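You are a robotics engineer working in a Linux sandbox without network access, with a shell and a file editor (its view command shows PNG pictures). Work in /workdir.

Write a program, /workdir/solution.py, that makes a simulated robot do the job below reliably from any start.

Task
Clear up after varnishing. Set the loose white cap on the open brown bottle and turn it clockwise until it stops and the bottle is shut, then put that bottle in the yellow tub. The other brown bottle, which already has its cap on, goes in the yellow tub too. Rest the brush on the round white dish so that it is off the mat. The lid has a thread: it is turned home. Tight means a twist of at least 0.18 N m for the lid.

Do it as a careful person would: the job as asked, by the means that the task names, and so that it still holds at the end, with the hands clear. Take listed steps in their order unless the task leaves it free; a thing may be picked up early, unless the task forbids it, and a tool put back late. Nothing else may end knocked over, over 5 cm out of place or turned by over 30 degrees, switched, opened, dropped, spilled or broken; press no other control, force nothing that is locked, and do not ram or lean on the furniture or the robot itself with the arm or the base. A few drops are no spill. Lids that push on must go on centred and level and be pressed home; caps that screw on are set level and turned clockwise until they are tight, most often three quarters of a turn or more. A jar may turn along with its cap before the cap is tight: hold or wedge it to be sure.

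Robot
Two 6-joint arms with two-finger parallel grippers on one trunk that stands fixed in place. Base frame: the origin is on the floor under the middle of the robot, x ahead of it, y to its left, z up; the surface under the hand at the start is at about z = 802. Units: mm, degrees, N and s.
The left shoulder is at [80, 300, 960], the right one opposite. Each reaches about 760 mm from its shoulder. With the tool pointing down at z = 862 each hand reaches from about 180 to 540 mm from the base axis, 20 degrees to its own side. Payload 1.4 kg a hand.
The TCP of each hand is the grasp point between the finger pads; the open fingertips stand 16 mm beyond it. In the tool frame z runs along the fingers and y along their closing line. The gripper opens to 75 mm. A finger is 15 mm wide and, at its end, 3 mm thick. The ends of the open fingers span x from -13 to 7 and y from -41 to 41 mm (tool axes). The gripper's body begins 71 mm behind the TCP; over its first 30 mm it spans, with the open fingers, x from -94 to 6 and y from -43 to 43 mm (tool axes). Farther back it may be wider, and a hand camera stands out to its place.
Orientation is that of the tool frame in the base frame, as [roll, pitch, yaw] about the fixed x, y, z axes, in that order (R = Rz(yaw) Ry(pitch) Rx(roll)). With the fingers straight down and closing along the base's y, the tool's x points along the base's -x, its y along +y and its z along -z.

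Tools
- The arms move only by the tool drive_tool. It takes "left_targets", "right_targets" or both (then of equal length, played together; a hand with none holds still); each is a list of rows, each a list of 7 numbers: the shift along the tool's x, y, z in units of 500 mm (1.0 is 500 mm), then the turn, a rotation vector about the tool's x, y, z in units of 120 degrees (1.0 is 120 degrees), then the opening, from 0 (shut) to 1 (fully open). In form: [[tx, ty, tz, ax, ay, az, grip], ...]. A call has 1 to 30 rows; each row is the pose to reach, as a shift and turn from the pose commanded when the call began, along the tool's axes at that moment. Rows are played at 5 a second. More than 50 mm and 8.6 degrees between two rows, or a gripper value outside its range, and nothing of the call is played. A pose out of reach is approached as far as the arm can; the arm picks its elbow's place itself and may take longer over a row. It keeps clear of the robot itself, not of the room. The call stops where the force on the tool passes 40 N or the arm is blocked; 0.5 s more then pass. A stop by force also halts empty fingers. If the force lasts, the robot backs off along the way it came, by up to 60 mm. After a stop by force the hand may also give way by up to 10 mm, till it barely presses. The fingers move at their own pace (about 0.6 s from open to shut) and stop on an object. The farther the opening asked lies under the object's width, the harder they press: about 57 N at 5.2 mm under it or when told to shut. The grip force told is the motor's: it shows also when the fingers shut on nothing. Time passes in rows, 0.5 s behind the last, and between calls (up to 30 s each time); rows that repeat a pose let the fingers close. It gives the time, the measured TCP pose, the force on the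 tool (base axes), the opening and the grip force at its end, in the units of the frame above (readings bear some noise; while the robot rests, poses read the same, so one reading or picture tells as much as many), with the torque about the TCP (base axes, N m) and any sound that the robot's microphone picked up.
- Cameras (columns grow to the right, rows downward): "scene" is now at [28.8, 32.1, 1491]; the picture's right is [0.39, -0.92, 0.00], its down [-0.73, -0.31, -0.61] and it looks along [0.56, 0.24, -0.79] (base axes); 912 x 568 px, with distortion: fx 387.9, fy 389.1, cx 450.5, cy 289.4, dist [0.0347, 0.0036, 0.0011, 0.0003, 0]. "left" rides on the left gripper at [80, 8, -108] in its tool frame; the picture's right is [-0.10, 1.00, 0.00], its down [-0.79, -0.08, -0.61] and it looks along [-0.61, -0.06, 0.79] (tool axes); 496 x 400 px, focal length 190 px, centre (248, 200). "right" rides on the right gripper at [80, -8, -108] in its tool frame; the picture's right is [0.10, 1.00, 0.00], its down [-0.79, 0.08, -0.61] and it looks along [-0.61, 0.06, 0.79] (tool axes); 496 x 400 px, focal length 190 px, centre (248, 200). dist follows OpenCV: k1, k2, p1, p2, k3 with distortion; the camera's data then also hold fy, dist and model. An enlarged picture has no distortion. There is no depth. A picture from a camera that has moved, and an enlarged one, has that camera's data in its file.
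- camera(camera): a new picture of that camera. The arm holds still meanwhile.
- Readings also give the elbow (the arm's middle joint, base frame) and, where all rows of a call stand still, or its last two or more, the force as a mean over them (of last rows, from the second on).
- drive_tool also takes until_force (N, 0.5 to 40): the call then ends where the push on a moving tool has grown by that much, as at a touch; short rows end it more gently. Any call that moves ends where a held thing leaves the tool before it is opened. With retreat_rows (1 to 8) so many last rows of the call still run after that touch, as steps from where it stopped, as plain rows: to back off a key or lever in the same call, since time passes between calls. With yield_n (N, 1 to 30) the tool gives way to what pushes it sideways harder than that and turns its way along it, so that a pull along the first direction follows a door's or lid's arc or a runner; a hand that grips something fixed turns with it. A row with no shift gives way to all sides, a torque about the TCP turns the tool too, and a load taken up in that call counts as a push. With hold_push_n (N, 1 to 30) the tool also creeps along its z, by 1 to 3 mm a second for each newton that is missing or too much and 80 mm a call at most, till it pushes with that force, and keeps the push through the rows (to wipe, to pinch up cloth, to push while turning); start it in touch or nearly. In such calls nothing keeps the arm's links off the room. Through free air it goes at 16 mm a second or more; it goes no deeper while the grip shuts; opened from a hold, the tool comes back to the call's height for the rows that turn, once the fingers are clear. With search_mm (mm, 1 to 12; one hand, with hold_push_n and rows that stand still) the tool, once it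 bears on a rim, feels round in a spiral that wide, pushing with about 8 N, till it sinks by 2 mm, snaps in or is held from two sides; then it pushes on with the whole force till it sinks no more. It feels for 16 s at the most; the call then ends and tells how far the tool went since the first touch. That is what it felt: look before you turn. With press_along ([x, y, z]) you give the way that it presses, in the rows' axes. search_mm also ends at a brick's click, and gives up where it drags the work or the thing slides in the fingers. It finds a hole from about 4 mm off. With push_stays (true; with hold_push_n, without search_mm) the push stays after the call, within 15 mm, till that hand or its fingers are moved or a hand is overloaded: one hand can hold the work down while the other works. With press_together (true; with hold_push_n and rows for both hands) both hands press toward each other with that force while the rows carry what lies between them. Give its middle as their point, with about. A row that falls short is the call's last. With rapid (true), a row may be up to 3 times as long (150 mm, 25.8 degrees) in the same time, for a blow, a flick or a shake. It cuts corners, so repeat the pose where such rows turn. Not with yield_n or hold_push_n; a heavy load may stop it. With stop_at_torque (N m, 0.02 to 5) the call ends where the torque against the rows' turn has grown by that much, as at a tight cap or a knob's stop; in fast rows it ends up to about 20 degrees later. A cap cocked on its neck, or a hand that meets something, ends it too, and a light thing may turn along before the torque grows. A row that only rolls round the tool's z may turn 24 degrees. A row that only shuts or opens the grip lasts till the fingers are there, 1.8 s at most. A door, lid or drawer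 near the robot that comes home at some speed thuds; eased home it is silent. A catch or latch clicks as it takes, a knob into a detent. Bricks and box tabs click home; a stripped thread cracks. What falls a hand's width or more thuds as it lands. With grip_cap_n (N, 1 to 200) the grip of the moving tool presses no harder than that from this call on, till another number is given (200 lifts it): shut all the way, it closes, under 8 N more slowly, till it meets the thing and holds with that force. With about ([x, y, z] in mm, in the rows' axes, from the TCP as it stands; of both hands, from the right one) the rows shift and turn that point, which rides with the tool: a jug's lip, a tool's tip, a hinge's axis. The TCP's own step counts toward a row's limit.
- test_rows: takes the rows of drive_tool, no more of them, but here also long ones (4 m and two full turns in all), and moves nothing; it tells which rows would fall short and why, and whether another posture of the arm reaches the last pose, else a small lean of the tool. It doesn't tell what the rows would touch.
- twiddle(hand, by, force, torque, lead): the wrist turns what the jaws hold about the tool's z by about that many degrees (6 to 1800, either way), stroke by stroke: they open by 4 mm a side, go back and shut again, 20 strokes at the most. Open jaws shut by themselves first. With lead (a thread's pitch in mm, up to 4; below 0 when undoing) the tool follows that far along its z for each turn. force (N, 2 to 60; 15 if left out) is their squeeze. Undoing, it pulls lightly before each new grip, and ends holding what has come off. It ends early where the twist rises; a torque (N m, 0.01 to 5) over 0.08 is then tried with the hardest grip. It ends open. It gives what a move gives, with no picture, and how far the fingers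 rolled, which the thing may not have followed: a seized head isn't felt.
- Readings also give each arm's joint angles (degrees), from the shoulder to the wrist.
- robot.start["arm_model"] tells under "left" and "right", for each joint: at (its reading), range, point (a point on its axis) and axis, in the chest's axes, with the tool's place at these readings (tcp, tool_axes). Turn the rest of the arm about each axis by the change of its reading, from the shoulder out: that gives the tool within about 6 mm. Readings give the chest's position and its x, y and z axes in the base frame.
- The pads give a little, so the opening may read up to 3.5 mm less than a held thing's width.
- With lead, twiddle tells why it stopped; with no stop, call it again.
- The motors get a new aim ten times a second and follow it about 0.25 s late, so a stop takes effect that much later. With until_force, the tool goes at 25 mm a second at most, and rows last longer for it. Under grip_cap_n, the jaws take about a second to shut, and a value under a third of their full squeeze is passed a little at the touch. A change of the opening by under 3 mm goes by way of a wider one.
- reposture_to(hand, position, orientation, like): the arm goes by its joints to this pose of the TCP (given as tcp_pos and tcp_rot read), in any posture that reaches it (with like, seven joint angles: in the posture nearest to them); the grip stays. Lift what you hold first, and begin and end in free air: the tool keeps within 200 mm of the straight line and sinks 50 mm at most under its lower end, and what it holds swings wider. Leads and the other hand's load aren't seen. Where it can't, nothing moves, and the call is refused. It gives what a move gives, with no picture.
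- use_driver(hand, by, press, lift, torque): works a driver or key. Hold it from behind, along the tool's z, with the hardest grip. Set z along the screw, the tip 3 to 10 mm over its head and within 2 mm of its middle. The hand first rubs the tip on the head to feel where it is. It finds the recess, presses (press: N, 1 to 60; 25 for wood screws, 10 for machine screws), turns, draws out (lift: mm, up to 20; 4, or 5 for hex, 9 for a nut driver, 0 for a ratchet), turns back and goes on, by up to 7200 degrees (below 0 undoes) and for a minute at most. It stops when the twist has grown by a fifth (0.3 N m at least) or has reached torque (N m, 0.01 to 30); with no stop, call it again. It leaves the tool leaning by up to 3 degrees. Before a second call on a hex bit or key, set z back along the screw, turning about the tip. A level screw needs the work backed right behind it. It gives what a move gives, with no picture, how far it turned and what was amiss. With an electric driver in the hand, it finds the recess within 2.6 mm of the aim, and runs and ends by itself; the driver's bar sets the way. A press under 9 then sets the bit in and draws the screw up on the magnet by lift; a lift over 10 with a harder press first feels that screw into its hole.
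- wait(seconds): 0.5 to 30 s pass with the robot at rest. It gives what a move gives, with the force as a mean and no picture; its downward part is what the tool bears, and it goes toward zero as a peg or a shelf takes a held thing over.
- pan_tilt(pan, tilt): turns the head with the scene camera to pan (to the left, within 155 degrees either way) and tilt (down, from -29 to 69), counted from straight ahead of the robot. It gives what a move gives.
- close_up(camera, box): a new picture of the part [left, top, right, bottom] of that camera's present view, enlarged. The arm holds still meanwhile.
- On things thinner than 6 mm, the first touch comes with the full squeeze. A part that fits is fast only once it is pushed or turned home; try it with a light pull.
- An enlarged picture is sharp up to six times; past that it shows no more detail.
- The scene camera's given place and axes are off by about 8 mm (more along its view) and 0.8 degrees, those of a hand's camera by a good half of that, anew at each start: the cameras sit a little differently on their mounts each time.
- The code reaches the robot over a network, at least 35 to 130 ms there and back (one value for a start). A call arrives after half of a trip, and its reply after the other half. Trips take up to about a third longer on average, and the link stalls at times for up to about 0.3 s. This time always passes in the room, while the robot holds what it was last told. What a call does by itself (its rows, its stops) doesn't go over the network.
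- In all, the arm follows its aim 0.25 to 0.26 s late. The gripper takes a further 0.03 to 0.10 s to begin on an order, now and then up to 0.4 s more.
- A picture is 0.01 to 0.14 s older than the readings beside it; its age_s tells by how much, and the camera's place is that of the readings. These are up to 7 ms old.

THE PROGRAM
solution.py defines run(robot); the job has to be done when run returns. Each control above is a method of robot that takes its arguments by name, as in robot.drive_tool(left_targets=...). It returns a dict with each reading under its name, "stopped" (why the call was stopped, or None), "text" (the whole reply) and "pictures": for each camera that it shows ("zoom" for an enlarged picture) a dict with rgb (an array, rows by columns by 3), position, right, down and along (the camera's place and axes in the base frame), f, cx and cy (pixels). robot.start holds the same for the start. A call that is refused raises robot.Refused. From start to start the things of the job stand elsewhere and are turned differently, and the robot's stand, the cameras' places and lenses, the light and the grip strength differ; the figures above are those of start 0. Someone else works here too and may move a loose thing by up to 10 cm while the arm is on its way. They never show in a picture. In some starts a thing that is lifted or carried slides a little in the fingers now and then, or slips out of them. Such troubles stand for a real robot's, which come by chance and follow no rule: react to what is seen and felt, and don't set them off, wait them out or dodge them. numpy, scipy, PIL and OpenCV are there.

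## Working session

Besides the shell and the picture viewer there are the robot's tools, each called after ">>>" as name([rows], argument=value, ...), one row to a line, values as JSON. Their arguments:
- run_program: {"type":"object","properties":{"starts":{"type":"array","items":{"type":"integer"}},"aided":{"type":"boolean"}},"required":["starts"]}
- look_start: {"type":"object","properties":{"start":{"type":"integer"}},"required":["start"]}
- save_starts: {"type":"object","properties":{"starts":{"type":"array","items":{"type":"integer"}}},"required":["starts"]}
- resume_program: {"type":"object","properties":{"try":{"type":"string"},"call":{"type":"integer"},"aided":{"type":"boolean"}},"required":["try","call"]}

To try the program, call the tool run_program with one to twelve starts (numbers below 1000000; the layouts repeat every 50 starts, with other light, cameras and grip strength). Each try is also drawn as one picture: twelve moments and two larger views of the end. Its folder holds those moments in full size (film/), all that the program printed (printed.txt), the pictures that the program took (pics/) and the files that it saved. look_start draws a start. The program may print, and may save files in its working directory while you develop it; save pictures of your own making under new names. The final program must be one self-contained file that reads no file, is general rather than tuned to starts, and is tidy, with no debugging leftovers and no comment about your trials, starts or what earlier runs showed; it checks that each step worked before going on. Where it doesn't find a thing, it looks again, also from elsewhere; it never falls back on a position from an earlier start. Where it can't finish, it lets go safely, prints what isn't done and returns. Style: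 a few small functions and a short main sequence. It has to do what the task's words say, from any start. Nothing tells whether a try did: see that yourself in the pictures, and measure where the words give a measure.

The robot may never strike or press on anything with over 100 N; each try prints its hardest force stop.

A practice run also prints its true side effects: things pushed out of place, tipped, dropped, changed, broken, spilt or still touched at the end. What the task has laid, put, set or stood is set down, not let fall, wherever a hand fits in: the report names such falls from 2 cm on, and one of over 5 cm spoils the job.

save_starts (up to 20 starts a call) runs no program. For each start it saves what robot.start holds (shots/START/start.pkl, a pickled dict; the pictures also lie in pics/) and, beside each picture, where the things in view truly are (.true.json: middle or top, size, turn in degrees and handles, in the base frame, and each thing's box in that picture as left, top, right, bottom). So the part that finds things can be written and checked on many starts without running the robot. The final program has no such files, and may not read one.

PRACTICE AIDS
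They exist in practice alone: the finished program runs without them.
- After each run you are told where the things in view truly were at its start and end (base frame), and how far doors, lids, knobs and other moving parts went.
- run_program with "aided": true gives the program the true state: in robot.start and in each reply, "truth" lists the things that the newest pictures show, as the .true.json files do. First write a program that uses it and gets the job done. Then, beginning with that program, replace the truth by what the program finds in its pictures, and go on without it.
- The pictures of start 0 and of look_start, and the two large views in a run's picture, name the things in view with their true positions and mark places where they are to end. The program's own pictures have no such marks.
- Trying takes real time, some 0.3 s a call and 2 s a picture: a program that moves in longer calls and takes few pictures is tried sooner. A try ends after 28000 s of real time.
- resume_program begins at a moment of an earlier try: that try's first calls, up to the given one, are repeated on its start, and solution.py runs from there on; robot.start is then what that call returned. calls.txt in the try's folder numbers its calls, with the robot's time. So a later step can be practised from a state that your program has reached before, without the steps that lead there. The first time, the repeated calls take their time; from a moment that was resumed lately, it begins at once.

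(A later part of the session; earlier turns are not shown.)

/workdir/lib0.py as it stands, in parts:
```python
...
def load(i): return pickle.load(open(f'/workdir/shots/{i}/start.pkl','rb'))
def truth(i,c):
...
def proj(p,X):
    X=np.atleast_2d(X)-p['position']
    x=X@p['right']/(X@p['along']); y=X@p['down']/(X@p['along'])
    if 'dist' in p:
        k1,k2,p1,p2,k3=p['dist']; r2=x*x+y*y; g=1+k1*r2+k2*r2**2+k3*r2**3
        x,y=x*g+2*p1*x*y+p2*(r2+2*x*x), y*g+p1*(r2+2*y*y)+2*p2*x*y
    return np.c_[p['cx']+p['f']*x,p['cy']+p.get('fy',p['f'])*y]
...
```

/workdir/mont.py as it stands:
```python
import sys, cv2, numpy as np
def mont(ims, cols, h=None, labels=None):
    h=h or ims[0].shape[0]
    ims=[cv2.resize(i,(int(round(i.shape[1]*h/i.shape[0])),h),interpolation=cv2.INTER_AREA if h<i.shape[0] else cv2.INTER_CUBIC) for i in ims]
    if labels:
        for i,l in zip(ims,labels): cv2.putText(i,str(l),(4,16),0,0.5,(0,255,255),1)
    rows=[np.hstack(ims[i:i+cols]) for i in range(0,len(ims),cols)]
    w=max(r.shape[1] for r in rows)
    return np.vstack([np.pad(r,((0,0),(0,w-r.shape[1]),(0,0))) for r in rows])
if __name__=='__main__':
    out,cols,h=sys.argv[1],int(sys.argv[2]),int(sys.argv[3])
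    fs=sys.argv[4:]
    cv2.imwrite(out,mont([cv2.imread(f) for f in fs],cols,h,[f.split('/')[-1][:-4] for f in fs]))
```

```bash
cd /workdir; cat > t2.py <<'E'
from lib0 import *
from mont import mont
ims=[]
for i in range(40):
    s=load(i); T=truth(i,'scene'); p=s['pictures']['scene']
    im=cv2.GaussianBlur(p['rgb'].astype(np.float32),(0,0),0.7)
    def at(X):
        u=proj(p,np.array(X,float))[0]; return u
    pts=np.array([[x,y,801] for x in range(380,700,10) for y in range(-250,250,10)])
    u=proj(p,pts).astype(int); ok=(u[:,0]>0)&(u[:,0]<912)&(u[:,1]>0)&(u[:,1]<568)
    mat=np.median(im[u[ok,1],u[ok,0]],0)
    out=f'{i:2d} mat {mat.round()}'
    for n in ('open','tub','dish','cap','brush'):
        if n in T and 'box' in T[n]:
            b=T[n]['box']; c=im[b[1]:b[3],b[0]:b[2]].reshape(-1,3)/mat
            c=c[c[:,0]>np.percentile(c[:,0],50 if n!='brush' else 85)]
            out+=f" | {n} u{np.median(np.log(c[:,0]/c[:,1])):.2f} v{np.median(np.log(c[:,1]/(c[:,2]+.01))):.2f} b{np.median(c[:,0]):.1f}"
    print(out)
E
python3 t2.py
```

```text
 0 mat [60. 56. 56.] | open u0.30 v0.38 b2.1 | tub u0.23 v1.37 b2.6 | dish u0.00 v0.10 b3.0 | cap u0.03 v0.07 b3.7 | brush u0.14 v0.21 b2.9
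 1 mat [62. 59. 55.] | open u0.28 v0.35 b2.0 | tub u0.21 v1.38 b2.7 | dish u0.01 v0.10 b3.1 | cap u0.02 v0.06 b3.5 | brush u0.16 v0.22 b2.5
 2 mat [58. 57. 56.] | open u0.30 v0.37 b2.2 | tub u0.22 v1.24 b2.8 | dish u0.01 v0.09 b3.3 | cap u0.03 v0.08 b3.7 | brush u0.16 v0.24 b2.8
 3 mat [46. 47. 50.] | open u0.31 v0.38 b2.4 | tub u0.24 v1.28 b2.9 | dish u0.01 v0.08 b3.6 | cap u0.04 v0.09 b3.8 | brush u0.16 v0.21 b3.1
 4 mat [76. 69. 63.] | open u0.30 v0.35 b1.9 | tub u0.20 v1.20 b2.7 | dish u-0.01 v0.06 b3.0 | cap u-0.03 v0.02 b3.3 | brush u0.12 v0.16 b2.7
 5 mat [63. 60. 62.] | open u0.31 v0.38 b2.2 | tub u0.22 v1.19 b2.9 | dish u0.01 v0.07 b3.2 | cap u0.03 v0.06 b3.6 | brush u0.14 v0.19 b2.5
 6 mat [61. 57. 57.] | open u0.30 v0.35 b1.8 | tub u0.22 v1.24 b2.6 | dish u-0.00 v0.08 b3.1 | cap u0.02 v0.05 b3.2 | brush u0.13 v0.17 b2.7
 7 mat [57. 55. 56.] | open u0.30 v0.36 b2.2 | tub u0.21 v1.12 b3.0 | dish u0.01 v0.11 b3.3 | cap u0.03 v0.07 b3.7 | brush u0.15 v0.20 b2.8
 8 mat [54. 50. 50.] | open u0.30 v0.37 b2.2 | tub u0.22 v1.34 b2.7 | dish u-0.00 v0.06 b2.8 | cap u0.02 v0.06 b3.8 | brush u0.13 v0.18 b3.0
 9 mat [57. 50. 46.] | open u0.30 v0.39 b2.4 | tub u0.22 v1.34 b2.9 | dish u-0.00 v0.09 b3.3 | cap u0.01 v0.06 b3.4 | brush u0.16 v0.23 b2.8
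10 mat [61. 57. 52.] | open u0.29 v0.35 b2.2 | tub u0.21 v1.41 b2.9 | dish u-0.00 v0.05 b3.2 | cap u0.01 v0.03 b3.6 | brush u0.17 v0.25 b2.8
11 mat [60. 60. 60.] | open u0.31 v0.40 b2.2 | tub u0.22 v1.29 b2.9 | dish u0.01 v0.07 b3.3 | cap u0.03 v0.07 b3.5 | brush u0.18 v0.27 b2.8
12 mat [49. 47. 45.] | open u0.29 v0.34 b2.0 | tub u0.21 v1.12 b3.0 | dish u0.01 v0.07 b3.3 | cap u0.02 v0.05 b3.7 | brush u0.13 v0.18 b3.2
13 mat [65. 60. 56.] | open u0.27 v0.35 b2.1 | tub u0.21 v1.24 b2.8 | dish u-0.01 v0.04 b2.8 | cap u0.01 v0.05 b3.5 | brush u0.12 v0.17 b2.6
14 mat [65. 64. 63.] | open u0.29 v0.38 b2.1 | tub u0.21 v1.17 b2.9 | dish u-0.01 v0.02 b0.9 | cap u0.02 v0.07 b3.5 | brush u0.17 v0.24 b2.7
15 mat [68. 69. 73.] | open u0.29 v0.37 b1.9 | tub u0.22 v1.23 b2.5 | dish u0.03 v0.14 b2.9 | cap u0.03 v0.08 b3.5 | brush u0.17 v0.26 b2.5
16 mat [49. 47. 49.] | open u0.31 v0.39 b2.2 | tub u0.24 v1.32 b2.8 | cap u0.03 v0.07 b3.8 | brush u0.16 v0.22 b3.0
17 mat [62. 58. 53.] | open u0.30 v0.39 b2.0 | tub u0.20 v1.21 b2.9 | dish u-0.01 v0.07 b3.4 | cap u0.02 v0.05 b3.6 | brush u0.15 v0.21 b2.9
18 mat [55. 53. 50.] | open u0.30 v0.36 b2.1 | tub u0.23 v1.40 b2.9 | dish u-0.00 v0.01 b1.7 | cap u0.03 v0.04 b3.9 | brush u0.17 v0.22 b2.6
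19 mat [59. 58. 59.] | open u0.30 v0.41 b2.3 | tub u0.23 v1.42 b2.7 | dish u0.01 v0.11 b3.2 | cap u0.03 v0.08 b3.6 | brush u0.17 v0.27 b2.7
20 mat [73. 70. 72.] | open u0.30 v0.39 b1.7 | tub u0.22 v1.28 b2.7 | dish u-0.01 v0.11 b3.2 | cap u0.03 v0.08 b3.4 | brush u0.12 v0.18 b2.8
21 mat [55. 51. 47.] | open u0.30 v0.37 b1.8 | tub u0.22 v1.35 b2.6 | dish u-0.01 v0.03 b2.9 | cap u0.02 v0.04 b3.6 | brush u0.14 v0.19 b2.9
22 mat [53. 54. 57.] | open u0.31 v0.38 b2.1 | tub u0.23 v1.29 b2.5 | dish u0.02 v0.11 b3.2 | cap u0.04 v0.07 b3.6 | brush u0.15 v0.20 b2.6
23 mat [61. 58. 55.] | open u0.31 v0.40 b2.2 | tub u0.23 v1.39 b2.6 | dish u-0.01 v0.06 b3.1 | cap u0.02 v0.04 b3.5 | brush u0.12 v0.16 b3.0
24 mat [71. 70. 71.] | open u0.31 v0.40 b1.9 | tub u0.22 v1.31 b2.7 | dish u0.01 v0.13 b3.2 | brush u0.14 v0.18 b2.8
25 mat [52. 52. 58.] | open u0.32 v0.41 b2.0 | tub u0.24 v1.31 b2.8 | dish u0.01 v0.10 b2.3 | cap u0.04 v0.10 b3.6 | brush u0.13 v0.19 b3.2
26 mat [71. 68. 67.] | open u0.29 v0.37 b2.1 | tub u0.21 v1.25 b2.8 | dish u-0.01 v0.10 b3.3 | cap u0.02 v0.06 b3.4 | brush u0.13 v0.19 b3.1
27 mat [56. 53. 51.] | open u0.30 v0.36 b2.2 | tub u0.22 v1.31 b2.7 | dish u0.00 v0.08 b3.3 | cap u0.02 v0.05 b3.7 | brush u0.14 v0.19 b2.9
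28 mat [64. 58. 55.] | open u0.32 v0.40 b2.0 | tub u0.22 v1.38 b2.7 | dish u-0.00 v0.08 b3.3 | cap u0.01 v0.03 b1.6 | brush u0.13 v0.17 b2.6
29 mat [52. 47. 44.] | open u0.27 v0.33 b2.0 | tub u0.21 v1.30 b2.6 | dish u-0.02 v0.05 b2.9 | cap u0.01 v0.04 b3.7 | brush u0.12 v0.18 b2.7
30 mat [67. 61. 59.] | open u0.29 v0.35 b2.1 | tub u0.21 v1.26 b2.8 | dish u-0.00 v0.07 b3.2 | cap u0.01 v0.04 b3.0 | brush u0.16 v0.22 b2.7
31 mat [56. 53. 48.] | open u0.30 v0.36 b2.1 | tub u0.22 v1.38 b2.6 | dish u0.00 v0.05 b3.0 | cap u0.03 v0.04 b3.5 | brush u0.17 v0.22 b2.7
32 mat [61. 57. 54.] | open u0.27 v0.32 b1.9 | tub u0.22 v1.33 b2.6 | cap u0.02 v0.05 b3.6 | brush u0.14 v0.17 b2.3
33 mat [57. 58. 57.] | open u0.31 v0.38 b2.2 | tub u0.22 v1.26 b3.0 | dish u0.01 v0.06 b2.7 | cap u0.04 v0.06 b3.7 | brush u0.14 v0.19 b3.3
34 mat [51. 52. 52.] | open u0.31 v0.34 b2.2 | tub u0.23 v1.26 b2.9 | dish u0.02 v0.08 b3.0 | cap u0.04 v0.05 b3.7 | brush u0.19 v0.25 b2.8
35 mat [67. 68. 71.] | open u0.29 v0.35 b2.1 | tub u0.21 v1.14 b2.8 | dish u0.01 v0.08 b3.0 | cap u0.03 v0.06 b3.4 | brush u0.15 v0.19 b2.9
36 mat [65. 60. 59.] | open u0.30 v0.38 b2.1 | tub u0.23 v1.34 b2.6 | dish u0.00 v0.11 b3.2 | brush u0.15 v0.22 b2.8
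37 mat [57. 55. 54.] | open u0.31 v0.41 b2.3 | tub u0.22 v1.24 b3.0 | dish u0.03 v0.14 b3.2 | cap u0.03 v0.06 b3.8 | brush u0.12 v0.15 b2.9
38 mat [66. 61. 58.] | open u0.29 v0.33 b2.1 | tub u0.21 v1.10 b3.0 | dish u0.01 v0.08 b3.0 | cap u0.03 v0.05 b2.9 | brush u0.12 v0.14 b2.8
39 mat [56. 55. 55.] | open u0.31 v0.40 b1.9 | tub u0.22 v1.31 b2.9 | dish u0.03 v0.15 b3.0 | cap u0.04 v0.09 b3.6 | brush u0.16 v0.23 b2.7
```

```bash
cd /workdir; cat > dev.py <<'E'
import numpy as np, cv2, pickle, json, time
from scipy.spatial.transform import Rotation as Rot
def Rx(a): return Rot.from_euler('x',a,degrees=True).as_matrix()
def Ry(a): return Rot.from_euler('y',a,degrees=True).as_matrix()
def Rz(a): return Rot.from_euler('z',a,degrees=True).as_matrix()
DOWN=np.diag([-1.,1,-1])
SG={'left':-1,'right':1}
UP,FORE,BEND,WR=264.0,252.2,13.75,73.9
OFF=np.array([44.,0,166.4])
def fk(side,q):
    s=SG[side]; q1,q2,q4,q5,q6,q7=q
    A=Rz(s*q1); z=np.array([0,0,1.])
    W=np.array([60,-300*s,960.])+A@(np.array([20,0,0])+UP*Ry(q2)@z+FORE*Ry(q2+q4-BEND)@z+WR*Ry(q2+q4+q5)@z)
    R=A@Ry(q2+q4+q5-180)@Rx(-s*(q6-90))@Rz(-s*q7)@DOWN
    return W+R@OFF,R
def ik(side,p,R):
    s=SG[side]; W=p-R@OFF-[60,-300*s,960.]
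    a=np.degrees(np.arctan2(W[1],W[0]))
    b,c,d=Rot.from_matrix(Rz(-a)@R@DOWN).as_euler('YXZ',degrees=True)
    r=np.hypot(W[0],W[1])-20+WR*np.sin(np.radians(b)); h=W[2]+WR*np.cos(np.radians(b))
    D=np.hypot(r,h)
    e=np.arccos(np.clip((D*D-UP**2-FORE**2)/(2*UP*FORE),-1,1))
    q2=np.degrees(np.arctan2(r,h)-np.arctan2(FORE*np.sin(e),UP+FORE*np.cos(e)))
    q4=np.degrees(e)+BEND
    return np.array([s*a,q2,q4,b+180-q2-q4,90-s*c,-s*d]),D
def tool(az,tilt=0): return Rz(az)@Ry(-tilt)@DOWN
def Q(r,side): return np.delete(np.array(r[side+'_joint angles']),2)
def pose(r,side): return np.array(r[side+'_tcp_pos']),Rot.from_euler('xyz',r[side+'_tcp_rot'],degrees=True).as_matrix()
def names(tr):
    T={}
    for th in tr:
        n=th['name']
        if n=='varnish bottle': n='open' if th['size'][2]>70 else 'shut'
        if n=='lid': n='cap' if 'cap' not in T and th['centre'][2]<830 else 'lid2'
        T[{'yellow parts tub':'tub','glue brush':'brush','glue dish':'dish'}.get(n,n)]=th
    return T
def proj(p,X):
    X=np.atleast_2d(X)-p['position']
    x=X@p['right']/(X@p['along']); y=X@p['down']/(X@p['along'])
    if 'dist' in p:
        k1,k2,p1,p2,k3=p['dist']; r2=x*x+y*y; g=1+k1*r2+k2*r2**2+k3*r2**3
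        x,y=x*g+2*p1*x*y+p2*(r2+2*x*x), y*g+p1*(r2+2*y*y)+2*p2*x*y
    return np.c_[p['cx']+p['f']*x,p['cy']+p.get('fy',p['f'])*y]
def loadpic(path):
    p=json.load(open(path+'.json'))
    for k in ('position','right','down','along'): p[k]=np.array(p[k])
    p['rgb']=cv2.cvtColor(cv2.imread(path+'.png'),cv2.COLOR_BGR2RGB)
    return p
class Log:
    def __init__(s,robot):
        s.r=robot; s.start=robot.start; s.Refused=robot.Refused; s.n=0; s.f=open('log.pkl','wb'); s.last=robot.start; s.tag=None
        s.put('start',{},robot.start)
    def put(s,name,kw,r):
        r=dict(r); r['pictures']={k:{a:b for a,b in v.items() if a!='rgb'} for k,v in r.get('pictures',{}).items()}
        pickle.dump((s.n,name,kw,r,s.tag),s.f); s.f.flush()
    def __getattr__(s,name):
        def f(**kw):
            s.n+=1; r=getattr(s.r,name)(**kw); s.put(name,kw,r)
            if 'left_tcp_pos' in r: s.last=r
            return r
        return f
def readlog(d):
    out=[]; f=open(d+'/log.pkl','rb')
    while True:
        try: out.append(pickle.load(f))
        except EOFError: return out
class Arm:
    def __init__(s,robot,side):
        s.robot,s.side=robot,side; s.cmd=pose(robot.start,side); s.grip=1.0
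    def read(s): return pose(s.robot.last,s.side)
    def to(s,p,R=None,grip=None,step=40,hold=0,**kw):
        p0,R0=s.cmd; R=R0 if R is None else R; p=np.array(p,float)
        if grip is not None: s.grip=grip
        w=Rot.from_matrix(R0.T@R).as_rotvec(degrees=True); d=R0.T@(p-p0)
        n=int(max(1,np.ceil(np.linalg.norm(d)/step),np.ceil(np.linalg.norm(w)/8)))
        rows=[[*(d*k/n/500),*(w*k/n/120),s.grip] for k in range(1,n+1)]
        rows=[[float(x) for x in r] for r in rows+[rows[-1]]*hold]
        r=s.robot.drive_tool(**{s.side+'_targets':rows},**kw)
        s.cmd=(p,R); return r
E
cat > solution.py <<'E'
import sys; sys.path.insert(0,'/workdir')
from dev import *
def run(robot):
    robot=Log(robot); T=names(robot.start['truth'])
    a=Arm(robot,'right'); np.set_printoptions(precision=2,suppress=True,linewidth=200)
    r=robot.reposture_to(hand='right',position=[400,-300,950],orientation=[180,0,180]); a.cmd=(np.array([400,-300,950.]),DOWN)
    def show(tag):
        r=robot.last; p,R=pose(r,'right'); q=Q(r,'right'); qc,D=ik('right',*a.cmd)
        print(tag,'dp',p-a.cmd[0],'q',q,'q-qc',q-qc,'D%.0f'%D,'fk',fk('right',q)[0]-p,'F',r['right_wrist_force'],r['right_wrist_torque'],r['stopped'])
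    show('rep')
    for d in ([0,0,-20],[0,0,20],[20,0,0],[-20,0,0],[0,20,0],[0,-20,0]):
        a.to(a.cmd[0]+d); show(str(d))
    for ax in range(3):
        for sg in (1,-1):
            for k in range(8):
                a.to(a.cmd[0]+np.eye(3)[ax]*sg*1.5); show(f'ax{ax} {sg}')
    robot.wait(seconds=2); show('wait')
    for sg in (1,-1,-1,1):
        a.to(a.cmd[0],Rz(sg*30)@a.cmd[1]); show(f'roll{sg}')
    a.to([420,-200,950],tool(15,0)); show('x')
    for x in range(440,580,20):
        d=DOWN.T@Rz(-15)@np.array([x-420,0,0])
        print(x, ik('right',np.array([x,-200,950.]),tool(15,0)), robot.test_rows(right_targets=[[*map(float,d/500),0,0,0,1]])['text'])
    a.to([600,-200,960],tool(10,60)); show('tilt')
    for x in range(700,800,10):
        d=tool(10,60).T@np.array([x-600,0,0])
        print(x, ik('right',np.array([x,-200,960.]),tool(10,60)), robot.test_rows(right_targets=[[*map(float,d/500),0,0,0,1]])['text'])
    for x in range(700,790,15):
        r=a.to([x,-200,960]); show(f'far{x}'); print([l for l in r['text'].split('\n') if not l.startswith(('left_','right_','chest','head'))])
E
```

```text
(no output)
```

>>> run_program(starts=[2], aided=true)

```text
start 2: the program ran to its end; ended at 67 s after 85 calls; force stops 0; side effects: none; picture: runs/004_start2/film.png
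truly, at the start (base frame, mm): varnish bottle middle [457.0, -110.0, 839.0], turned -72.0 degrees; yellow parts tub middle [728.0, 36.0, 829.0], turned 86.0 degrees; varnish bottle middle [460.0, 86.0, 835.0], turned -90.0 degrees; glue brush middle [437.0, 229.0, 808.0], turned -69.0 degrees; glue dish middle [624.0, 237.0, 816.0], turned -108.0 degrees; lid middle [460.0, 86.0, 867.0], turned -90.0 degrees; lid middle [580.0, -154.0, 807.0], turned -90.0 degrees; long spacer block middle [620.0, -486.0, 825.0], turned -90.0 degrees; taped riser block middle [652.0, 612.0, 881.0], turned -90.0 degrees
truly, at the end (base frame, mm): varnish bottle middle [457.0, -110.0, 839.0], turned -72.0 degrees; yellow parts tub middle [728.0, 36.0, 829.0], turned 86.0 degrees; varnish bottle middle [460.0, 86.0, 835.0], turned -90.0 degrees; glue brush middle [437.0, 229.0, 808.0], turned -69.0 degrees; glue dish middle [624.0, 237.0, 816.0], turned -108.0 degrees; lid middle [580.0, -154.0, 807.0], turned -90.0 degrees; lid middle [460.0, 86.0, 867.0], turned -90.0 degrees; long spacer block middle [620.0, -486.0, 825.0], turned -90.0 degrees; short spacer block middle [932.0, -477.0, 825.0], turned -90.0 degrees; short spacer block middle [945.0, -503.0, 825.0], turned -90.0 degrees; taped riser block middle [652.0, 612.0, 881.0], turned -90.0 degrees
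egrees about the base axes)
780 (array([ 7.48, 73.1 , 13.75, 33.18, 87.82, -1.26]), np.float64(544.4349503901343)) right hand would fall short: row 1 (row 1: the arm is stretched; short by 29.0 mm and 0.0 degrees; no clear posture reaches the last pose from here; it does with the tool turned by [5.0, -30.0, 0.0] degrees about the base axes)
790 (array([ 7.36, 73.4 , 13.75, 32.88, 87.72, -1.32]), np.float64(553.9325272456938)) right hand would fall short: row 1 (row 1: the arm is stretched; short by 40.0 mm and 0.0 degrees; no clear posture reaches the last pose from here; it does with the tool turned by [5.0, -30.0, 0.0] degrees about the base axes)
far700 dp [0.  1.9 7.3] q [ 8.8 45.4 63.6 10.  89.1 -0.4] q-qc [ 0.18 -0.84  0.55 -0.72  0.29  0.29] D469 fk [-0.04 -0.49  0.02] F [-12.5, -1.4, -2.7] [0.05, -0.09, -0.08] None
['clock: 62.9', "right joints allow a turn about the tool's z of: [120.0, -110.0]"]
far715 dp [-0.8  0.8  4.9] q [ 8.5 49.8 56.1 13.4 88.9 -0.5] q-qc [ 0.12 -0.96  1.13 -0.88  0.3   0.31] D483 fk [-0.21 -0.22  0.08] F [-11.3, -0.9, -2.8] [-0.01, -0.11, -0.02] None
['clock: 63.8', "right joints allow a turn about the tool's z of: [120.0, -110.0]"]
far730 dp [0.  0.6 6.8] q [ 8.2 55.5 45.4 18.3 88.7 -0.7] q-qc [ 0.04 -0.72  0.48 -0.57  0.3   0.22] D497 fk [ 0.34 -0.73 -0.35] F [-13.0, -1.4, -3.2] [0.01, -0.06, -0.01] None
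['clock: 64.7', "right joints allow a turn about the tool's z of: [120.0, -110.0]"]
far745 dp [ 1.8  1.  13.3] q [ 8.  62.8 30.7 24.6 88.5 -0.8] q-qc [ 0.06 -1.48  1.21 -1.65  0.28  0.23] D511 fk [ 0.12 -0.68  0.28] F [-17.0, -2.3, -2.6] [0.02, -0.07, -0.03] None
['clock: 65.6', "right joints allow a turn about the tool's z of: [120.0, -110.0]"]
far760 dp [-7.6  0.8 12.8] q [ 8.  69.1 18.4 30.7 88.4 -0.8] q-qc [ 0.26 -3.37  4.65 -3.1   0.36  0.33] D525 fk [-0.07  0.57 -0.35] F [-7.1, 0.1, 0.2] [0.01, -0.1, -0.06] None
['clock: 66.5', 'right hand out of reach, approached as far as the arm can: row 1 (row 1: the arm is stretched; short by 10.0 mm and 0.0 degrees)', "right joints allow a turn about the tool's z of: [120.0, -110.0]"]
far775 dp [-27.7   0.2  -7.8] q [ 8.  69.3 20.4 31.4 88.4 -0.8] q-qc [ 0.45 -3.65  6.65 -1.93  0.52  0.43] D540 fk [-0.01  0.46  0.57] F [-17.3, -1.8, -2.8] [0.03, -0.12, -0.05] None
['clock: 67.3', 'right hand out of reach, approached as far as the arm can: row 1 (row 1: the arm is stretched; short by 15.0 mm and 0.0 degrees)', "right joints allow a turn about the tool's z of: [120.0, -110.0]"]
```

```bash
cd /workdir; cut -c1-210 runs/004_start2/printed.txt | sed 's/ fk \[[^]]*\]//; s/ None//; s/q \[[^]]*\] q-qc/q-qc/; s/array//; s/np.float64//; s/right hand would fall short//' | head -86
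```

```text
rep dp [-1.9  0.3 -5.8] q-qc [ 0.2   0.61  0.64 -0.25  0.2  -0.2 ] D431 F [-0.2, -0.1, -2.7] [-0.03, 0.01, 0.04]
[0, 0, -20] dp [ 0.5  0.2 -0.8] q-qc [ 0.1   0.37 -0.22  0.15  0.2  -0.2 ] D420 F [0.0, 0.1, 0.7] [-0.03, 0.05, 0.02]
[0, 0, 20] dp [-1.5 -0.2 -5.1] q-qc [ 0.1   0.61  0.44 -0.05  0.2  -0.2 ] D431 F [-2.9, 0.7, -1.6] [-0.02, -0.06, 0.0]
[20, 0, 0] dp [-1.3  0.   2.9] q-qc [ 0.1  -0.75  0.35 -0.1   0.2  -0.2 ] D448 F [-9.2, 0.8, -3.2] [-0.02, -0.05, -0.01]
[-20, 0, 0] dp [ 0.1 -0.1 -3.4] q-qc [ 0.1   0.91 -0.46  0.35  0.2  -0.2 ] D431 F [6.9, -0.5, 1.4] [-0.06, 0.04, 0.02]
[0, 20, 0] dp [-1.  -1.2 -3.6] q-qc [-0.08  0.69  0.02  0.29  0.1  -0.28] D431 F [-1.1, -1.2, -1.6] [-0.02, 0.03, 0.05]
[0, -20, 0] dp [-0.6  0.4 -3.4] q-qc [ 0.2   0.81 -0.26  0.35  0.2   0.1 ] D431 F [3.2, 0.5, 0.2] [-0.04, 0.02, -0.07]
ax0 1 dp [-2.1  0.1 -3.4] q-qc [0.1  0.45 0.26 0.19 0.2  0.1 ] D432 F [-1.2, 0.3, -2.1] [-0.02, -0.02, -0.01]
ax0 1 dp [-1.6 -0.2 -1.7] q-qc [0.1  0.1  0.27 0.03 0.2  0.1 ] D433 F [-6.7, 0.9, -3.3] [-0.03, -0.03, -0.04]
ax0 1 dp [-0.3  0.1  1. ] q-qc [ 0.1  -0.26  0.1   0.06  0.2   0.1 ] D435 F [-3.7, 0.5, -1.3] [-0.08, -0.08, -0.04]
ax0 1 dp [-0.6  0.2  1. ] q-qc [ 0.1  -0.42  0.32 -0.1   0.2   0.1 ] D436 F [-5.0, 1.0, -0.9] [-0.03, -0.02, -0.03]
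ax0 1 dp [-0.8 -0.1  1.3] q-qc [ 0.1  -0.38  0.25 -0.07  0.2   0.1 ] D437 F [-5.9, 0.9, -1.7] [-0.03, -0.02, -0.01]
ax0 1 dp [-1.1  0.1  1.6] q-qc [ 0.1  -0.54  0.29 -0.05  0.2   0.1 ] D438 F [-5.1, -0.1, -1.0] [-0.04, -0.02, -0.04]
ax0 1 dp [-1.2  0.2  1.1] q-qc [ 0.1  -0.5   0.52 -0.22  0.2   0.1 ] D440 F [-4.6, 1.0, -1.7] [-0.04, -0.03, -0.01]
ax0 1 dp [-1.4  0.2  1.5] q-qc [ 0.1  -0.57  0.47 -0.2   0.2   0.1 ] D441 F [-4.8, 0.3, -1.0] [-0.06, -0.02, -0.03]
ax0 -1 dp [0.3 0.4 1.6] q-qc [ 0.1  -0.3  -0.08 -0.02  0.2   0.1 ] D440 F [-1.4, -0.2, -0.2] [-0.05, 0.01, -0.06]
ax0 -1 dp [1.  0.  0.9] q-qc [ 0.1   0.06 -0.41  0.15  0.2   0.1 ] D438 F [1.7, 0.3, 0.5] [-0.01, -0.01, 0.0]
ax0 -1 dp [1.4 0.1 0.2] q-qc [ 0.1   0.42 -0.65  0.33  0.2   0.1 ] D437 F [3.0, 0.6, 0.9] [-0.05, 0.02, -0.01]
ax0 -1 dp [ 0.2 -0.1 -2.4] q-qc [ 0.1   0.78 -0.48  0.4   0.2   0.  ] D436 F [4.3, 0.4, 0.6] [0.01, 0.0, -0.04]
ax0 -1 dp [ 0.3  0.3 -3.2] q-qc [ 0.1   0.94 -0.5   0.36  0.2   0.1 ] D435 F [4.1, 0.8, 0.2] [-0.04, 0.02, -0.01]
ax0 -1 dp [ 0.5  0.  -3.1] q-qc [ 0.1   0.8  -0.33  0.23  0.2   0.1 ] D433 F [4.9, -0.5, 1.5] [-0.01, 0.03, -0.05]
ax0 -1 dp [ 0.3  0.  -2.9] q-qc [ 0.1   0.85 -0.34  0.29  0.2   0.1 ] D432 F [4.1, 0.9, 0.0] [-0.04, 0.06, -0.02]
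ax0 -1 dp [ 0.8  0.  -3.1] q-qc [ 0.1   0.91 -0.56  0.35  0.2   0.1 ] D431 F [3.8, 0.3, 0.5] [-0.01, 0.02, -0.04]
ax1 1 dp [ 0.6 -0.8 -3. ] q-qc [-0.02  0.91 -0.55  0.35  0.2  -0.12] D431 F [5.1, 0.5, 0.6] [-0.04, 0.06, 0.01]
ax1 1 dp [ 0.4 -1.4 -3. ] q-qc [-0.15  0.91 -0.45  0.35  0.1  -0.35] D431 F [5.1, -0.1, 0.9] [-0.04, 0.0, 0.0]
ax1 1 dp [ 0.4 -1.5 -3.1] q-qc [-0.17  0.9  -0.45  0.34  0.1  -0.37] D431 F [3.6, -0.1, 0.7] [-0.02, 0.01, 0.02]
ax1 1 dp [ 0.1 -1.7 -3.2] q-qc [-0.2   0.9  -0.44  0.34  0.1  -0.4 ] D431 F [3.7, -0.5, 0.0] [-0.02, 0.0, 0.02]
ax1 1 dp [ 0.2 -2.  -3.4] q-qc [-0.22  0.89 -0.43  0.34  0.1  -0.52] D431 F [4.7, -0.6, 1.7] [-0.03, 0.05, 0.06]
ax1 1 dp [ 0.2 -2.1 -3.3] q-qc [-0.24  0.88 -0.32  0.34  0.1  -0.54] D431 F [4.1, -0.9, 1.2] [0.0, -0.02, 0.06]
ax1 1 dp [ 0.2 -2.1 -3.3] q-qc [-0.17  0.87 -0.31  0.33  0.1  -0.37] D431 F [5.2, -0.4, 0.7] [-0.01, 0.03, 0.06]
ax1 1 dp [-0.1 -2.1 -3.2] q-qc [-0.19  0.86 -0.29  0.33  0.1  -0.49] D431 F [1.1, -1.8, -0.9] [-0.01, 0.04, 0.03]
ax1 -1 dp [-0.1 -1.  -3.2] q-qc [-0.07  0.87 -0.31  0.33  0.1  -0.27] D431 F [3.7, 0.0, 0.5] [-0.08, 0.02, -0.02]
ax1 -1 dp [ 0.1 -0.6 -3.3] q-qc [-0.04  0.78 -0.32  0.34  0.1  -0.04] D431 F [3.1, -0.3, 0.6] [-0.02, 0.03, -0.09]
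ax1 -1 dp [ 0.1  0.6 -3.3] q-qc [ 0.18  0.79 -0.33  0.34  0.1   0.08] D431 F [3.7, 0.3, 0.5] [0.01, 0.04, -0.02]
ax1 -1 dp [-0.2  0.7 -3.2] q-qc [ 0.2   0.8  -0.34  0.34  0.1   0.2 ] D431 F [4.1, 0.6, 0.2] [-0.07, 0.03, -0.05]
ax1 -1 dp [-0.1  0.6 -3.2] q-qc [ 0.13  0.8  -0.35  0.34  0.1   0.13] D431 F [3.0, 0.6, 0.2] [-0.01, 0.05, -0.06]
ax1 -1 dp [ 0.   0.8 -3. ] q-qc [ 0.15  0.81 -0.35  0.35  0.1   0.15] D431 F [3.3, -0.2, 1.2] [-0.03, 0.03, -0.06]
ax1 -1 dp [ 0.   0.7 -3. ] q-qc [ 0.18  0.81 -0.35  0.35  0.1   0.18] D431 F [1.8, 0.3, 0.5] [-0.01, 0.03, -0.04]
ax1 -1 dp [ 0.   0.8 -2.8] q-qc [ 0.2   0.81 -0.36  0.25  0.1   0.1 ] D431 F [7.3, -0.2, 1.3] [0.0, 0.02, -0.04]
ax2 1 dp [-0.2  0.9 -4.3] q-qc [ 0.2   0.82 -0.03  0.01  0.1   0.2 ] D432 F [3.2, 0.3, -0.3] [-0.06, 0.02, -0.02]
ax2 1 dp [-1.1  0.7 -5.5] q-qc [ 0.2   0.83  0.3  -0.03  0.1   0.1 ] D432 F [0.5, 0.3, -0.6] [-0.02, -0.03, -0.05]
ax2 1 dp [-1.6  0.9 -6.3] q-qc [ 0.2   0.84  0.43 -0.16  0.1   0.2 ] D433 F [0.1, 0.7, -2.4] [-0.03, -0.05, -0.05]
ax2 1 dp [-0.6  0.6 -5.1] q-qc [ 0.2   0.74  0.16 -0.1   0.1   0.2 ] D434 F [4.5, 1.7, -0.2] [-0.02, 0.04, -0.05]
ax2 1 dp [-0.8  0.7 -5.3] q-qc [ 0.2   0.74  0.3  -0.04  0.1   0.1 ] D435 F [-0.4, -0.1, -3.9] [-0.05, -0.02, -0.06]
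ax2 1 dp [-0.9  0.7 -5.8] q-qc [ 0.2   0.75  0.34 -0.18  0.1   0.2 ] D436 F [-0.3, 0.7, -2.6] [-0.04, 0.0, -0.03]
ax2 1 dp [-0.9  0.7 -6. ] q-qc [ 0.2   0.74  0.38 -0.22  0.1   0.1 ] D436 F [0.3, 0.1, -2.0] [-0.05, -0.03, -0.01]
ax2 1 dp [-1.   0.8 -6.2] q-qc [ 0.2   0.74  0.53 -0.27  0.1   0.1 ] D437 F [-0.2, 0.8, -1.8] [-0.04, -0.07, 0.0]
ax2 -1 dp [-0.8  0.7 -4.7] q-qc [0.2  0.74 0.18 0.08 0.1  0.1 ] D436 F [1.3, 0.8, -1.4] [0.01, -0.01, -0.03]
ax2 -1 dp [-0.2  0.2 -3.4] q-qc [ 0.2   0.75 -0.16  0.22  0.1   0.1 ] D436 F [3.5, 0.9, 0.2] [-0.05, 0.0, -0.06]
ax2 -1 dp [ 0.4  0.5 -2.5] q-qc [ 0.1   0.74 -0.4   0.36  0.1   0.1 ] D435 F [4.0, 0.8, 0.9] [-0.05, -0.01, -0.03]
ax2 -1 dp [ 1.   0.5 -1.8] q-qc [ 0.1   0.74 -0.54  0.4   0.1   0.1 ] D434 F [4.2, 0.5, 0.5] [-0.03, 0.04, -0.05]
ax2 -1 dp [ 0.5  0.8 -2.3] q-qc [ 0.2   0.74 -0.47  0.34  0.1   0.1 ] D433 F [4.2, 0.4, 0.7] [-0.03, 0.03, -0.03]
ax2 -1 dp [ 0.2  0.3 -2.7] q-qc [ 0.1   0.73 -0.4   0.27  0.1   0.1 ] D432 F [5.5, 0.5, 1.1] [-0.03, 0.04, -0.02]
ax2 -1 dp [ 0.6  0.5 -1.9] q-qc [ 0.2   0.72 -0.53  0.31  0.1   0.1 ] D432 F [3.8, 0.0, 1.1] [-0.02, 0.05, -0.02]
ax2 -1 dp [ 0.4  0.2 -2. ] q-qc [ 0.1   0.71 -0.46  0.35  0.1   0.  ] D431 F [7.4, 0.6, 1.0] [-0.03, 0.02, -0.05]
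wait dp [ 0.2  0.4 -2.1] q-qc [ 0.1   0.71 -0.46  0.35  0.1   0.  ] D431 F [4.5, 1.4, 0.4] [-0.05, 0.02, -0.03]
roll1 dp [ 0.7 -0.9 -2.8] q-qc [-0.13  0.54 -0.02 -0.12  0.1   0.37] D426 F [8.2, -0.1, 0.7] [-0.01, 0.03, -0.01]
roll-1 dp [-1.2  0.9  0.4] q-qc [ 0.2  -0.49  0.54 -0.25 -0.1  -0.4 ] D431 F [-6.5, 1.3, -2.1] [-0.07, 0.02, 0.01]
roll-1 dp [ 1.1  1.  -2.2] q-qc [ 0.23  0.64 -0.42  0.08  0.   -0.27] D426 F [6.0, 0.1, 2.3] [0.0, 0.01, 0.08]
roll1 dp [-0.9 -0.3  1. ] q-qc [-0.1  -0.39  0.34 -0.15  0.    0.4 ] D431 F [-1.4, -1.4, -0.2] [0.01, 0.04, -0.08]
x dp [-0.1  0.   2.6] q-qc [-0.07 -0.48  0.22 -0.05 -0.2   0.13] D460 F [-2.6, -1.5, -1.4] [0.02, -0.07, 0.03]
440 (([14.77, 38.96, 59.11, 81.94, 90.  , -0.23]), (476.3137274078803)) every row is in reach
460 (([14.13, 45.46, 47.98, 86.56, 90.  , -0.87]), (493.35594569417924)) every row is in reach
480 (([13.54, 54.94, 30.63, 94.42, 90.  , -1.46]), (510.6107306129544)) : row 1 (row 1: joint 4 at its end (1 is at the shoulder); short by 14.0 mm and 0.0 degrees; no 
500 (([ 13.  ,  64.14,  13.75, 102.11,  90.  ,  -2.  ]), (528.0574782883673)) : row 1 (row 1: joint 4 at its end (1 is at the shoulder); short by 34.0 mm and 0.0 degree
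520 (([ 12.5 ,  65.04,  13.75, 101.21,  90.  ,  -2.5 ]), (545.6779683855633)) : row 1 (row 1: joint 4 at its end (1 is at the shoulder); short by 54.0 mm and 0.0 degree
540 (([ 12.03,  65.88,  13.75, 100.37,  90.  ,  -2.97]), (563.4560603889336)) : row 1 (row 1: joint 4 at its end (1 is at the shoulder); short by 74.0 mm and 0.0 degree
560 (([11.6 , 66.66, 13.75, 99.59, 90.  , -3.4 ]), (581.3774291727375)) : row 1 (row 1: joint 4 at its end (1 is at the shoulder); short by 94.0 mm and 0.0 degrees; no 
tilt dp [0.8 1.1 7.8] q-qc [ 0.07 -0.69 -0.28  0.07 -0.05 -0.12] D378 F [2.4, 0.5, 2.1] [-0.01, 0.05, -0.05]
700 (([ 8.62, 46.24, 63.05, 10.72, 88.81, -0.69]), (469.1905640566791)) every row is in reach
710 (([ 8.46, 49.18, 57.82, 13.01, 88.67, -0.77]), (478.5134735773121)) every row is in reach
720 (([ 8.31, 52.45, 51.91, 15.66, 88.53, -0.85]), (487.8626684508351)) every row is in reach
730 (([ 8.16, 56.22, 44.92, 18.87, 88.4 , -0.92]), (497.2366916369318)) every row is in reach
740 (([ 8.01, 61.  , 35.85, 23.16, 88.28, -0.99]), (506.63418854295384)) every row is in reach
750 (([ 7.87, 70.81, 16.48, 32.73, 88.16, -1.06]), (516.0538984736781)) every row is in reach
760 (([ 7.74, 72.47, 13.75, 33.8 , 88.04, -1.13]), (525.4946468912927)) : row 1 (row 1: the arm is stretched; short by 10.0 mm and 0.0 degrees; no clear posture reaches
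770 (([ 7.61, 72.79, 13.75, 33.48, 87.93, -1.2 ]), (534.9553384014015)) : row 1 (row 1: the arm is stretched; short by 20.0 mm and 0.0 degrees; no clear posture reaches
780 (([ 7.48, 73.1 , 13.75, 33.18, 87.82, -1.26]), (544.4349503901343)) : row 1 (row 1: the arm is stretched; short by 29.0 mm and 0.0 degrees; no clear posture reaches
790 (([ 7.36, 73.4 , 13.75, 32.88, 87.72, -1.32]), (553.9325272456938)) : row 1 (row 1: the arm is stretched; short by 40.0 mm and 0.0 degrees; no clear posture reaches
far700 dp [0.  1.9 7.3] q-qc [ 0.18 -0.84  0.55 -0.72  0.29  0.29] D469 F [-12.5, -1.4, -2.7] [0.05, -0.09, -0.08]
['clock: 62.9', "right joints allow a turn about the tool's z of: [120.0, -110.0]"]
far715 dp [-0.8  0.8  4.9] q-qc [ 0.12 -0.96  1.13 -0.88  0.3   0.31] D483 F [-11.3, -0.9, -2.8] [-0.01, -0.11, -0.02]
['clock: 63.8', "right joints allow a turn about the tool's z of: [120.0, -110.0]"]
far730 dp [0.  0.6 6.8] q-qc [ 0.04 -0.72  0.48 -0.57  0.3   0.22] D497 F [-13.0, -1.4, -3.2] [0.01, -0.06, -0.01]
['clock: 64.7', "right joints allow a turn about the tool's z of: [120.0, -110.0]"]
far745 dp [ 1.8  1.  13.3] q-qc [ 0.06 -1.48  1.21 -1.65  0.28  0.23] D511 F [-17.0, -2.3, -2.6] [0.02, -0.07, -0.03]
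```

```bash
cd /workdir; cat >> dev.py <<'E'
LIM=np.array([[-148,173],[-88,118],[2,175],[-88,88],[2,178],[-118,118]])
def okq(side,p,R,m=4,Dmax=505):
    q,D=ik(side,np.array(p,float),R)
    return D<Dmax and np.all(q>LIM[:,0]+m) and np.all(q<LIM[:,1]-m)
def nomcam(side,p,R):
    s=-SG[side]
    al=np.array([-0.61,-0.06*s,0.79]); ri=np.array([-0.10*s,1,0]); al/=np.linalg.norm(al); ri-=al*(al@ri); ri/=np.linalg.norm(ri)
    return dict(position=p+R@[80,8*s,-108],right=R@ri,down=R@np.cross(al,ri),along=R@al,f=189.6,cx=248,cy=200)
def jto(a,q1,grip=None,**kw):
    p0,R0=a.cmd; q0,_=ik(a.side,p0,R0)
    if grip is not None: a.grip=grip
    n=1
    while True:
        P=[fk(a.side,q0+(q1-q0)*k/n) for k in range(n+1)]
        if all(np.linalg.norm(A[0]-B[0])<42 and Rot.from_matrix(A[1].T@B[1]).magnitude()<np.radians(8) for A,B in zip(P,P[1:])): break
        n+=1
    P=P[1:]
    while P:
        p0,R0=a.cmd
        rows=[[*map(float,R0.T@(p-p0)/500),*map(float,Rot.from_matrix(R0.T@R).as_rotvec(degrees=True)/120),a.grip] for p,R in P[:20]]
        r=a.robot.drive_tool(**{a.side+'_targets':rows},**kw); a.cmd=P[:20][-1]; P=P[20:]
    return r
E
cat > solution.py <<'E'
import sys; sys.path.insert(0,'/workdir')
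from dev import *
def run(robot):
    robot=Log(robot); T=names(robot.start['truth'])
    rng=np.random.default_rng(1)
    for side in ('right','left'):
        s=SG[side]
        a=Arm(robot,side)
        robot.reposture_to(hand=side,position=[400,-300*s,980],orientation=[180,0,180]); a.cmd=(np.array([400,-300*s,980.]),DOWN)
        k=0
        while k<(36 if side=='right' else 14):
            p=np.array([rng.uniform(400,720),rng.uniform(-200,80) if s>0 else rng.uniform(-50,250),rng.uniform(950,1020)])
            rad=np.degrees(np.arctan2(p[1]+300*s,p[0]-60))
            R=tool(rad+rng.uniform(-80,80),rng.uniform(-10,60))
            if not okq(side,p,R): continue
            c=nomcam(side,p,R); vis=[]
            for n in ('open','shut','cap','tub','dish'):
                X=np.array(T[n]['centre']); u=proj(c,X)[0]
                if (X-c['position'])@c['along']>50 and 35<u[0]<460 and 30<u[1]<370 and not (u[1]>165 and abs(u[0]-240)<60+(u[1]-165)*0.8): vis.append(n)
            if len(vis)<3: continue
            k+=1
            jto(a,ik(side,p,R)[0],grip=0.0)
            robot.wait(seconds=0.5)
            robot.tag='cal'; robot.camera(camera=side); robot.tag=None
        jto(a,ik(side,np.array([380,-330*s,980.]),tool(0,10))[0])
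    sc=robot.start['pictures']['scene']
    for n,w in (('open',25),('shut',25),('cap',25),('tub',50),('dish',35),('brush',55)):
        u=proj(sc,np.array(T[n]['centre']))[0]
        robot.tag=n; robot.close_up(camera='scene',box=[int(u[0]-w*1.6),int(u[1]-w-8),int(u[0]+w*1.6),int(u[1]+w)])
E
```

```text
(no output)
```

>>> run_program(starts=[2,7,19], aided=true)

```text
start 2: the program ran to its end; ended at 180 s after 160 calls; force stops 0; side effects: none; picture: runs/005_start2/film.png
truly, at the start (base frame, mm): varnish bottle middle [457.0, -110.0, 839.0], turned -72.0 degrees; yellow parts tub middle [728.0, 36.0, 829.0], turned 86.0 degrees; varnish bottle middle [460.0, 86.0, 835.0], turned -90.0 degrees; glue brush middle [437.0, 229.0, 808.0], turned -69.0 degrees; glue dish middle [624.0, 237.0, 816.0], turned -108.0 degrees; lid middle [460.0, 86.0, 867.0], turned -90.0 degrees; lid middle [580.0, -154.0, 807.0], turned -90.0 degrees; long spacer block middle [620.0, -486.0, 825.0], turned -90.0 degrees; taped riser block middle [652.0, 612.0, 881.0], turned -90.0 degrees
truly, at the end (base frame, mm): varnish bottle middle [457.0, -110.0, 839.0], turned -72.0 degrees; yellow parts tub middle [728.0, 36.0, 829.0], turned 86.0 degrees; varnish bottle middle [460.0, 86.0, 835.0], turned -90.0 degrees; glue brush middle [437.0, 229.0, 808.0], turned -69.0 degrees; glue dish middle [624.0, 237.0, 816.0], turned -108.0 degrees; lid middle [460.0, 86.0, 867.0], turned -90.0 degrees; lid middle [580.0, -154.0, 807.0], turned -90.0 degrees; long spacer block middle [620.0, -486.0, 825.0], turned -90.0 degrees; taped riser block middle [652.0, 612.0, 881.0], turned -90.0 degrees

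start 7: the program ran to its end; ended at 176 s after 160 calls; force stops 0; side effects: none; picture: runs/005_start7/film.png
truly, at the start (base frame, mm): varnish bottle middle [448.0, -33.0, 839.0], turned 72.0 degrees; yellow parts tub middle [657.0, 57.0, 829.0], turned 9.0 degrees; varnish bottle middle [449.0, 30.0, 835.0], turned -90.0 degrees; glue brush middle [355.0, 203.0, 808.0], turned -111.0 degrees; glue dish middle [697.0, 232.0, 816.0], turned -149.0 degrees; lid middle [569.0, -210.0, 807.0], turned -90.0 degrees; long spacer block middle [570.0, -486.0, 825.0], turned -90.0 degrees; lid middle [449.0, 30.0, 867.0], turned -90.0 degrees; taped riser block middle [602.0, 612.0, 881.0], turned -90.0 degrees; short stop block middle [585.0, 688.0, 980.0], turned -110.0 degrees
truly, at the end (base frame, mm): varnish bottle middle [448.0, -33.0, 839.0], turned 72.0 degrees; yellow parts tub middle [657.0, 57.0, 829.0], turned 9.0 degrees; varnish bottle middle [449.0, 30.0, 835.0], turned -90.0 degrees; glue brush middle [355.0, 203.0, 808.0], turned -111.0 degrees; glue dish middle [697.0, 232.0, 816.0], turned -149.0 degrees; lid middle [569.0, -210.0, 807.0], turned -90.0 degrees; long spacer block middle [570.0, -486.0, 825.0], turned -90.0 degrees; lid middle [449.0, 30.0, 867.0], turned -90.0 degrees; taped riser block middle [602.0, 612.0, 881.0], turned -90.0 degrees

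start 19: the program ran to its end; ended at 171 s after 160 calls; force stops 0; side effects: none; picture: runs/005_start19/film.png
truly, at the start (base frame, mm): varnish bottle middle [457.0, -78.0, 839.0], turned 8.0 degrees; yellow parts tub middle [730.0, 20.0, 829.0], turned 125.0 degrees; varnish bottle middle [467.0, 80.0, 835.0], turned -90.0 degrees; glue brush middle [410.0, 225.0, 808.0], turned -162.0 degrees; glue dish middle [678.0, 275.0, 816.0], turned 89.0 degrees; long spacer block middle [520.0, -436.0, 825.0], turned -90.0 degrees; lid middle [467.0, 80.0, 867.0], turned -90.0 degrees; lid middle [587.0, -160.0, 807.0], turned -90.0 degrees; taped riser block middle [552.0, 662.0, 881.0], turned -90.0 degrees
truly, at the end (base frame, mm): varnish bottle middle [457.0, -78.0, 839.0], turned 8.0 degrees; yellow parts tub middle [730.0, 20.0, 829.0], turned 125.0 degrees; varnish bottle middle [467.0, 80.0, 835.0], turned -90.0 degrees; glue brush middle [410.0, 225.0, 808.0], turned -162.0 degrees; glue dish middle [678.0, 275.0, 816.0], turned 89.0 degrees; long spacer block middle [520.0, -436.0, 825.0], turned -90.0 degrees; lid middle [467.0, 80.0, 867.0], turned -90.0 degrees; lid middle [587.0, -160.0, 807.0], turned -90.0 degrees; taped riser block middle [552.0, 662.0, 881.0], turned -90.0 degrees
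```

```bash
cd /workdir; python3 mont.py v/m.png 4 360 $(ls runs/005_start2/pics/*_right.png | sed -n '2,13p')
```

```text
(no output)
```

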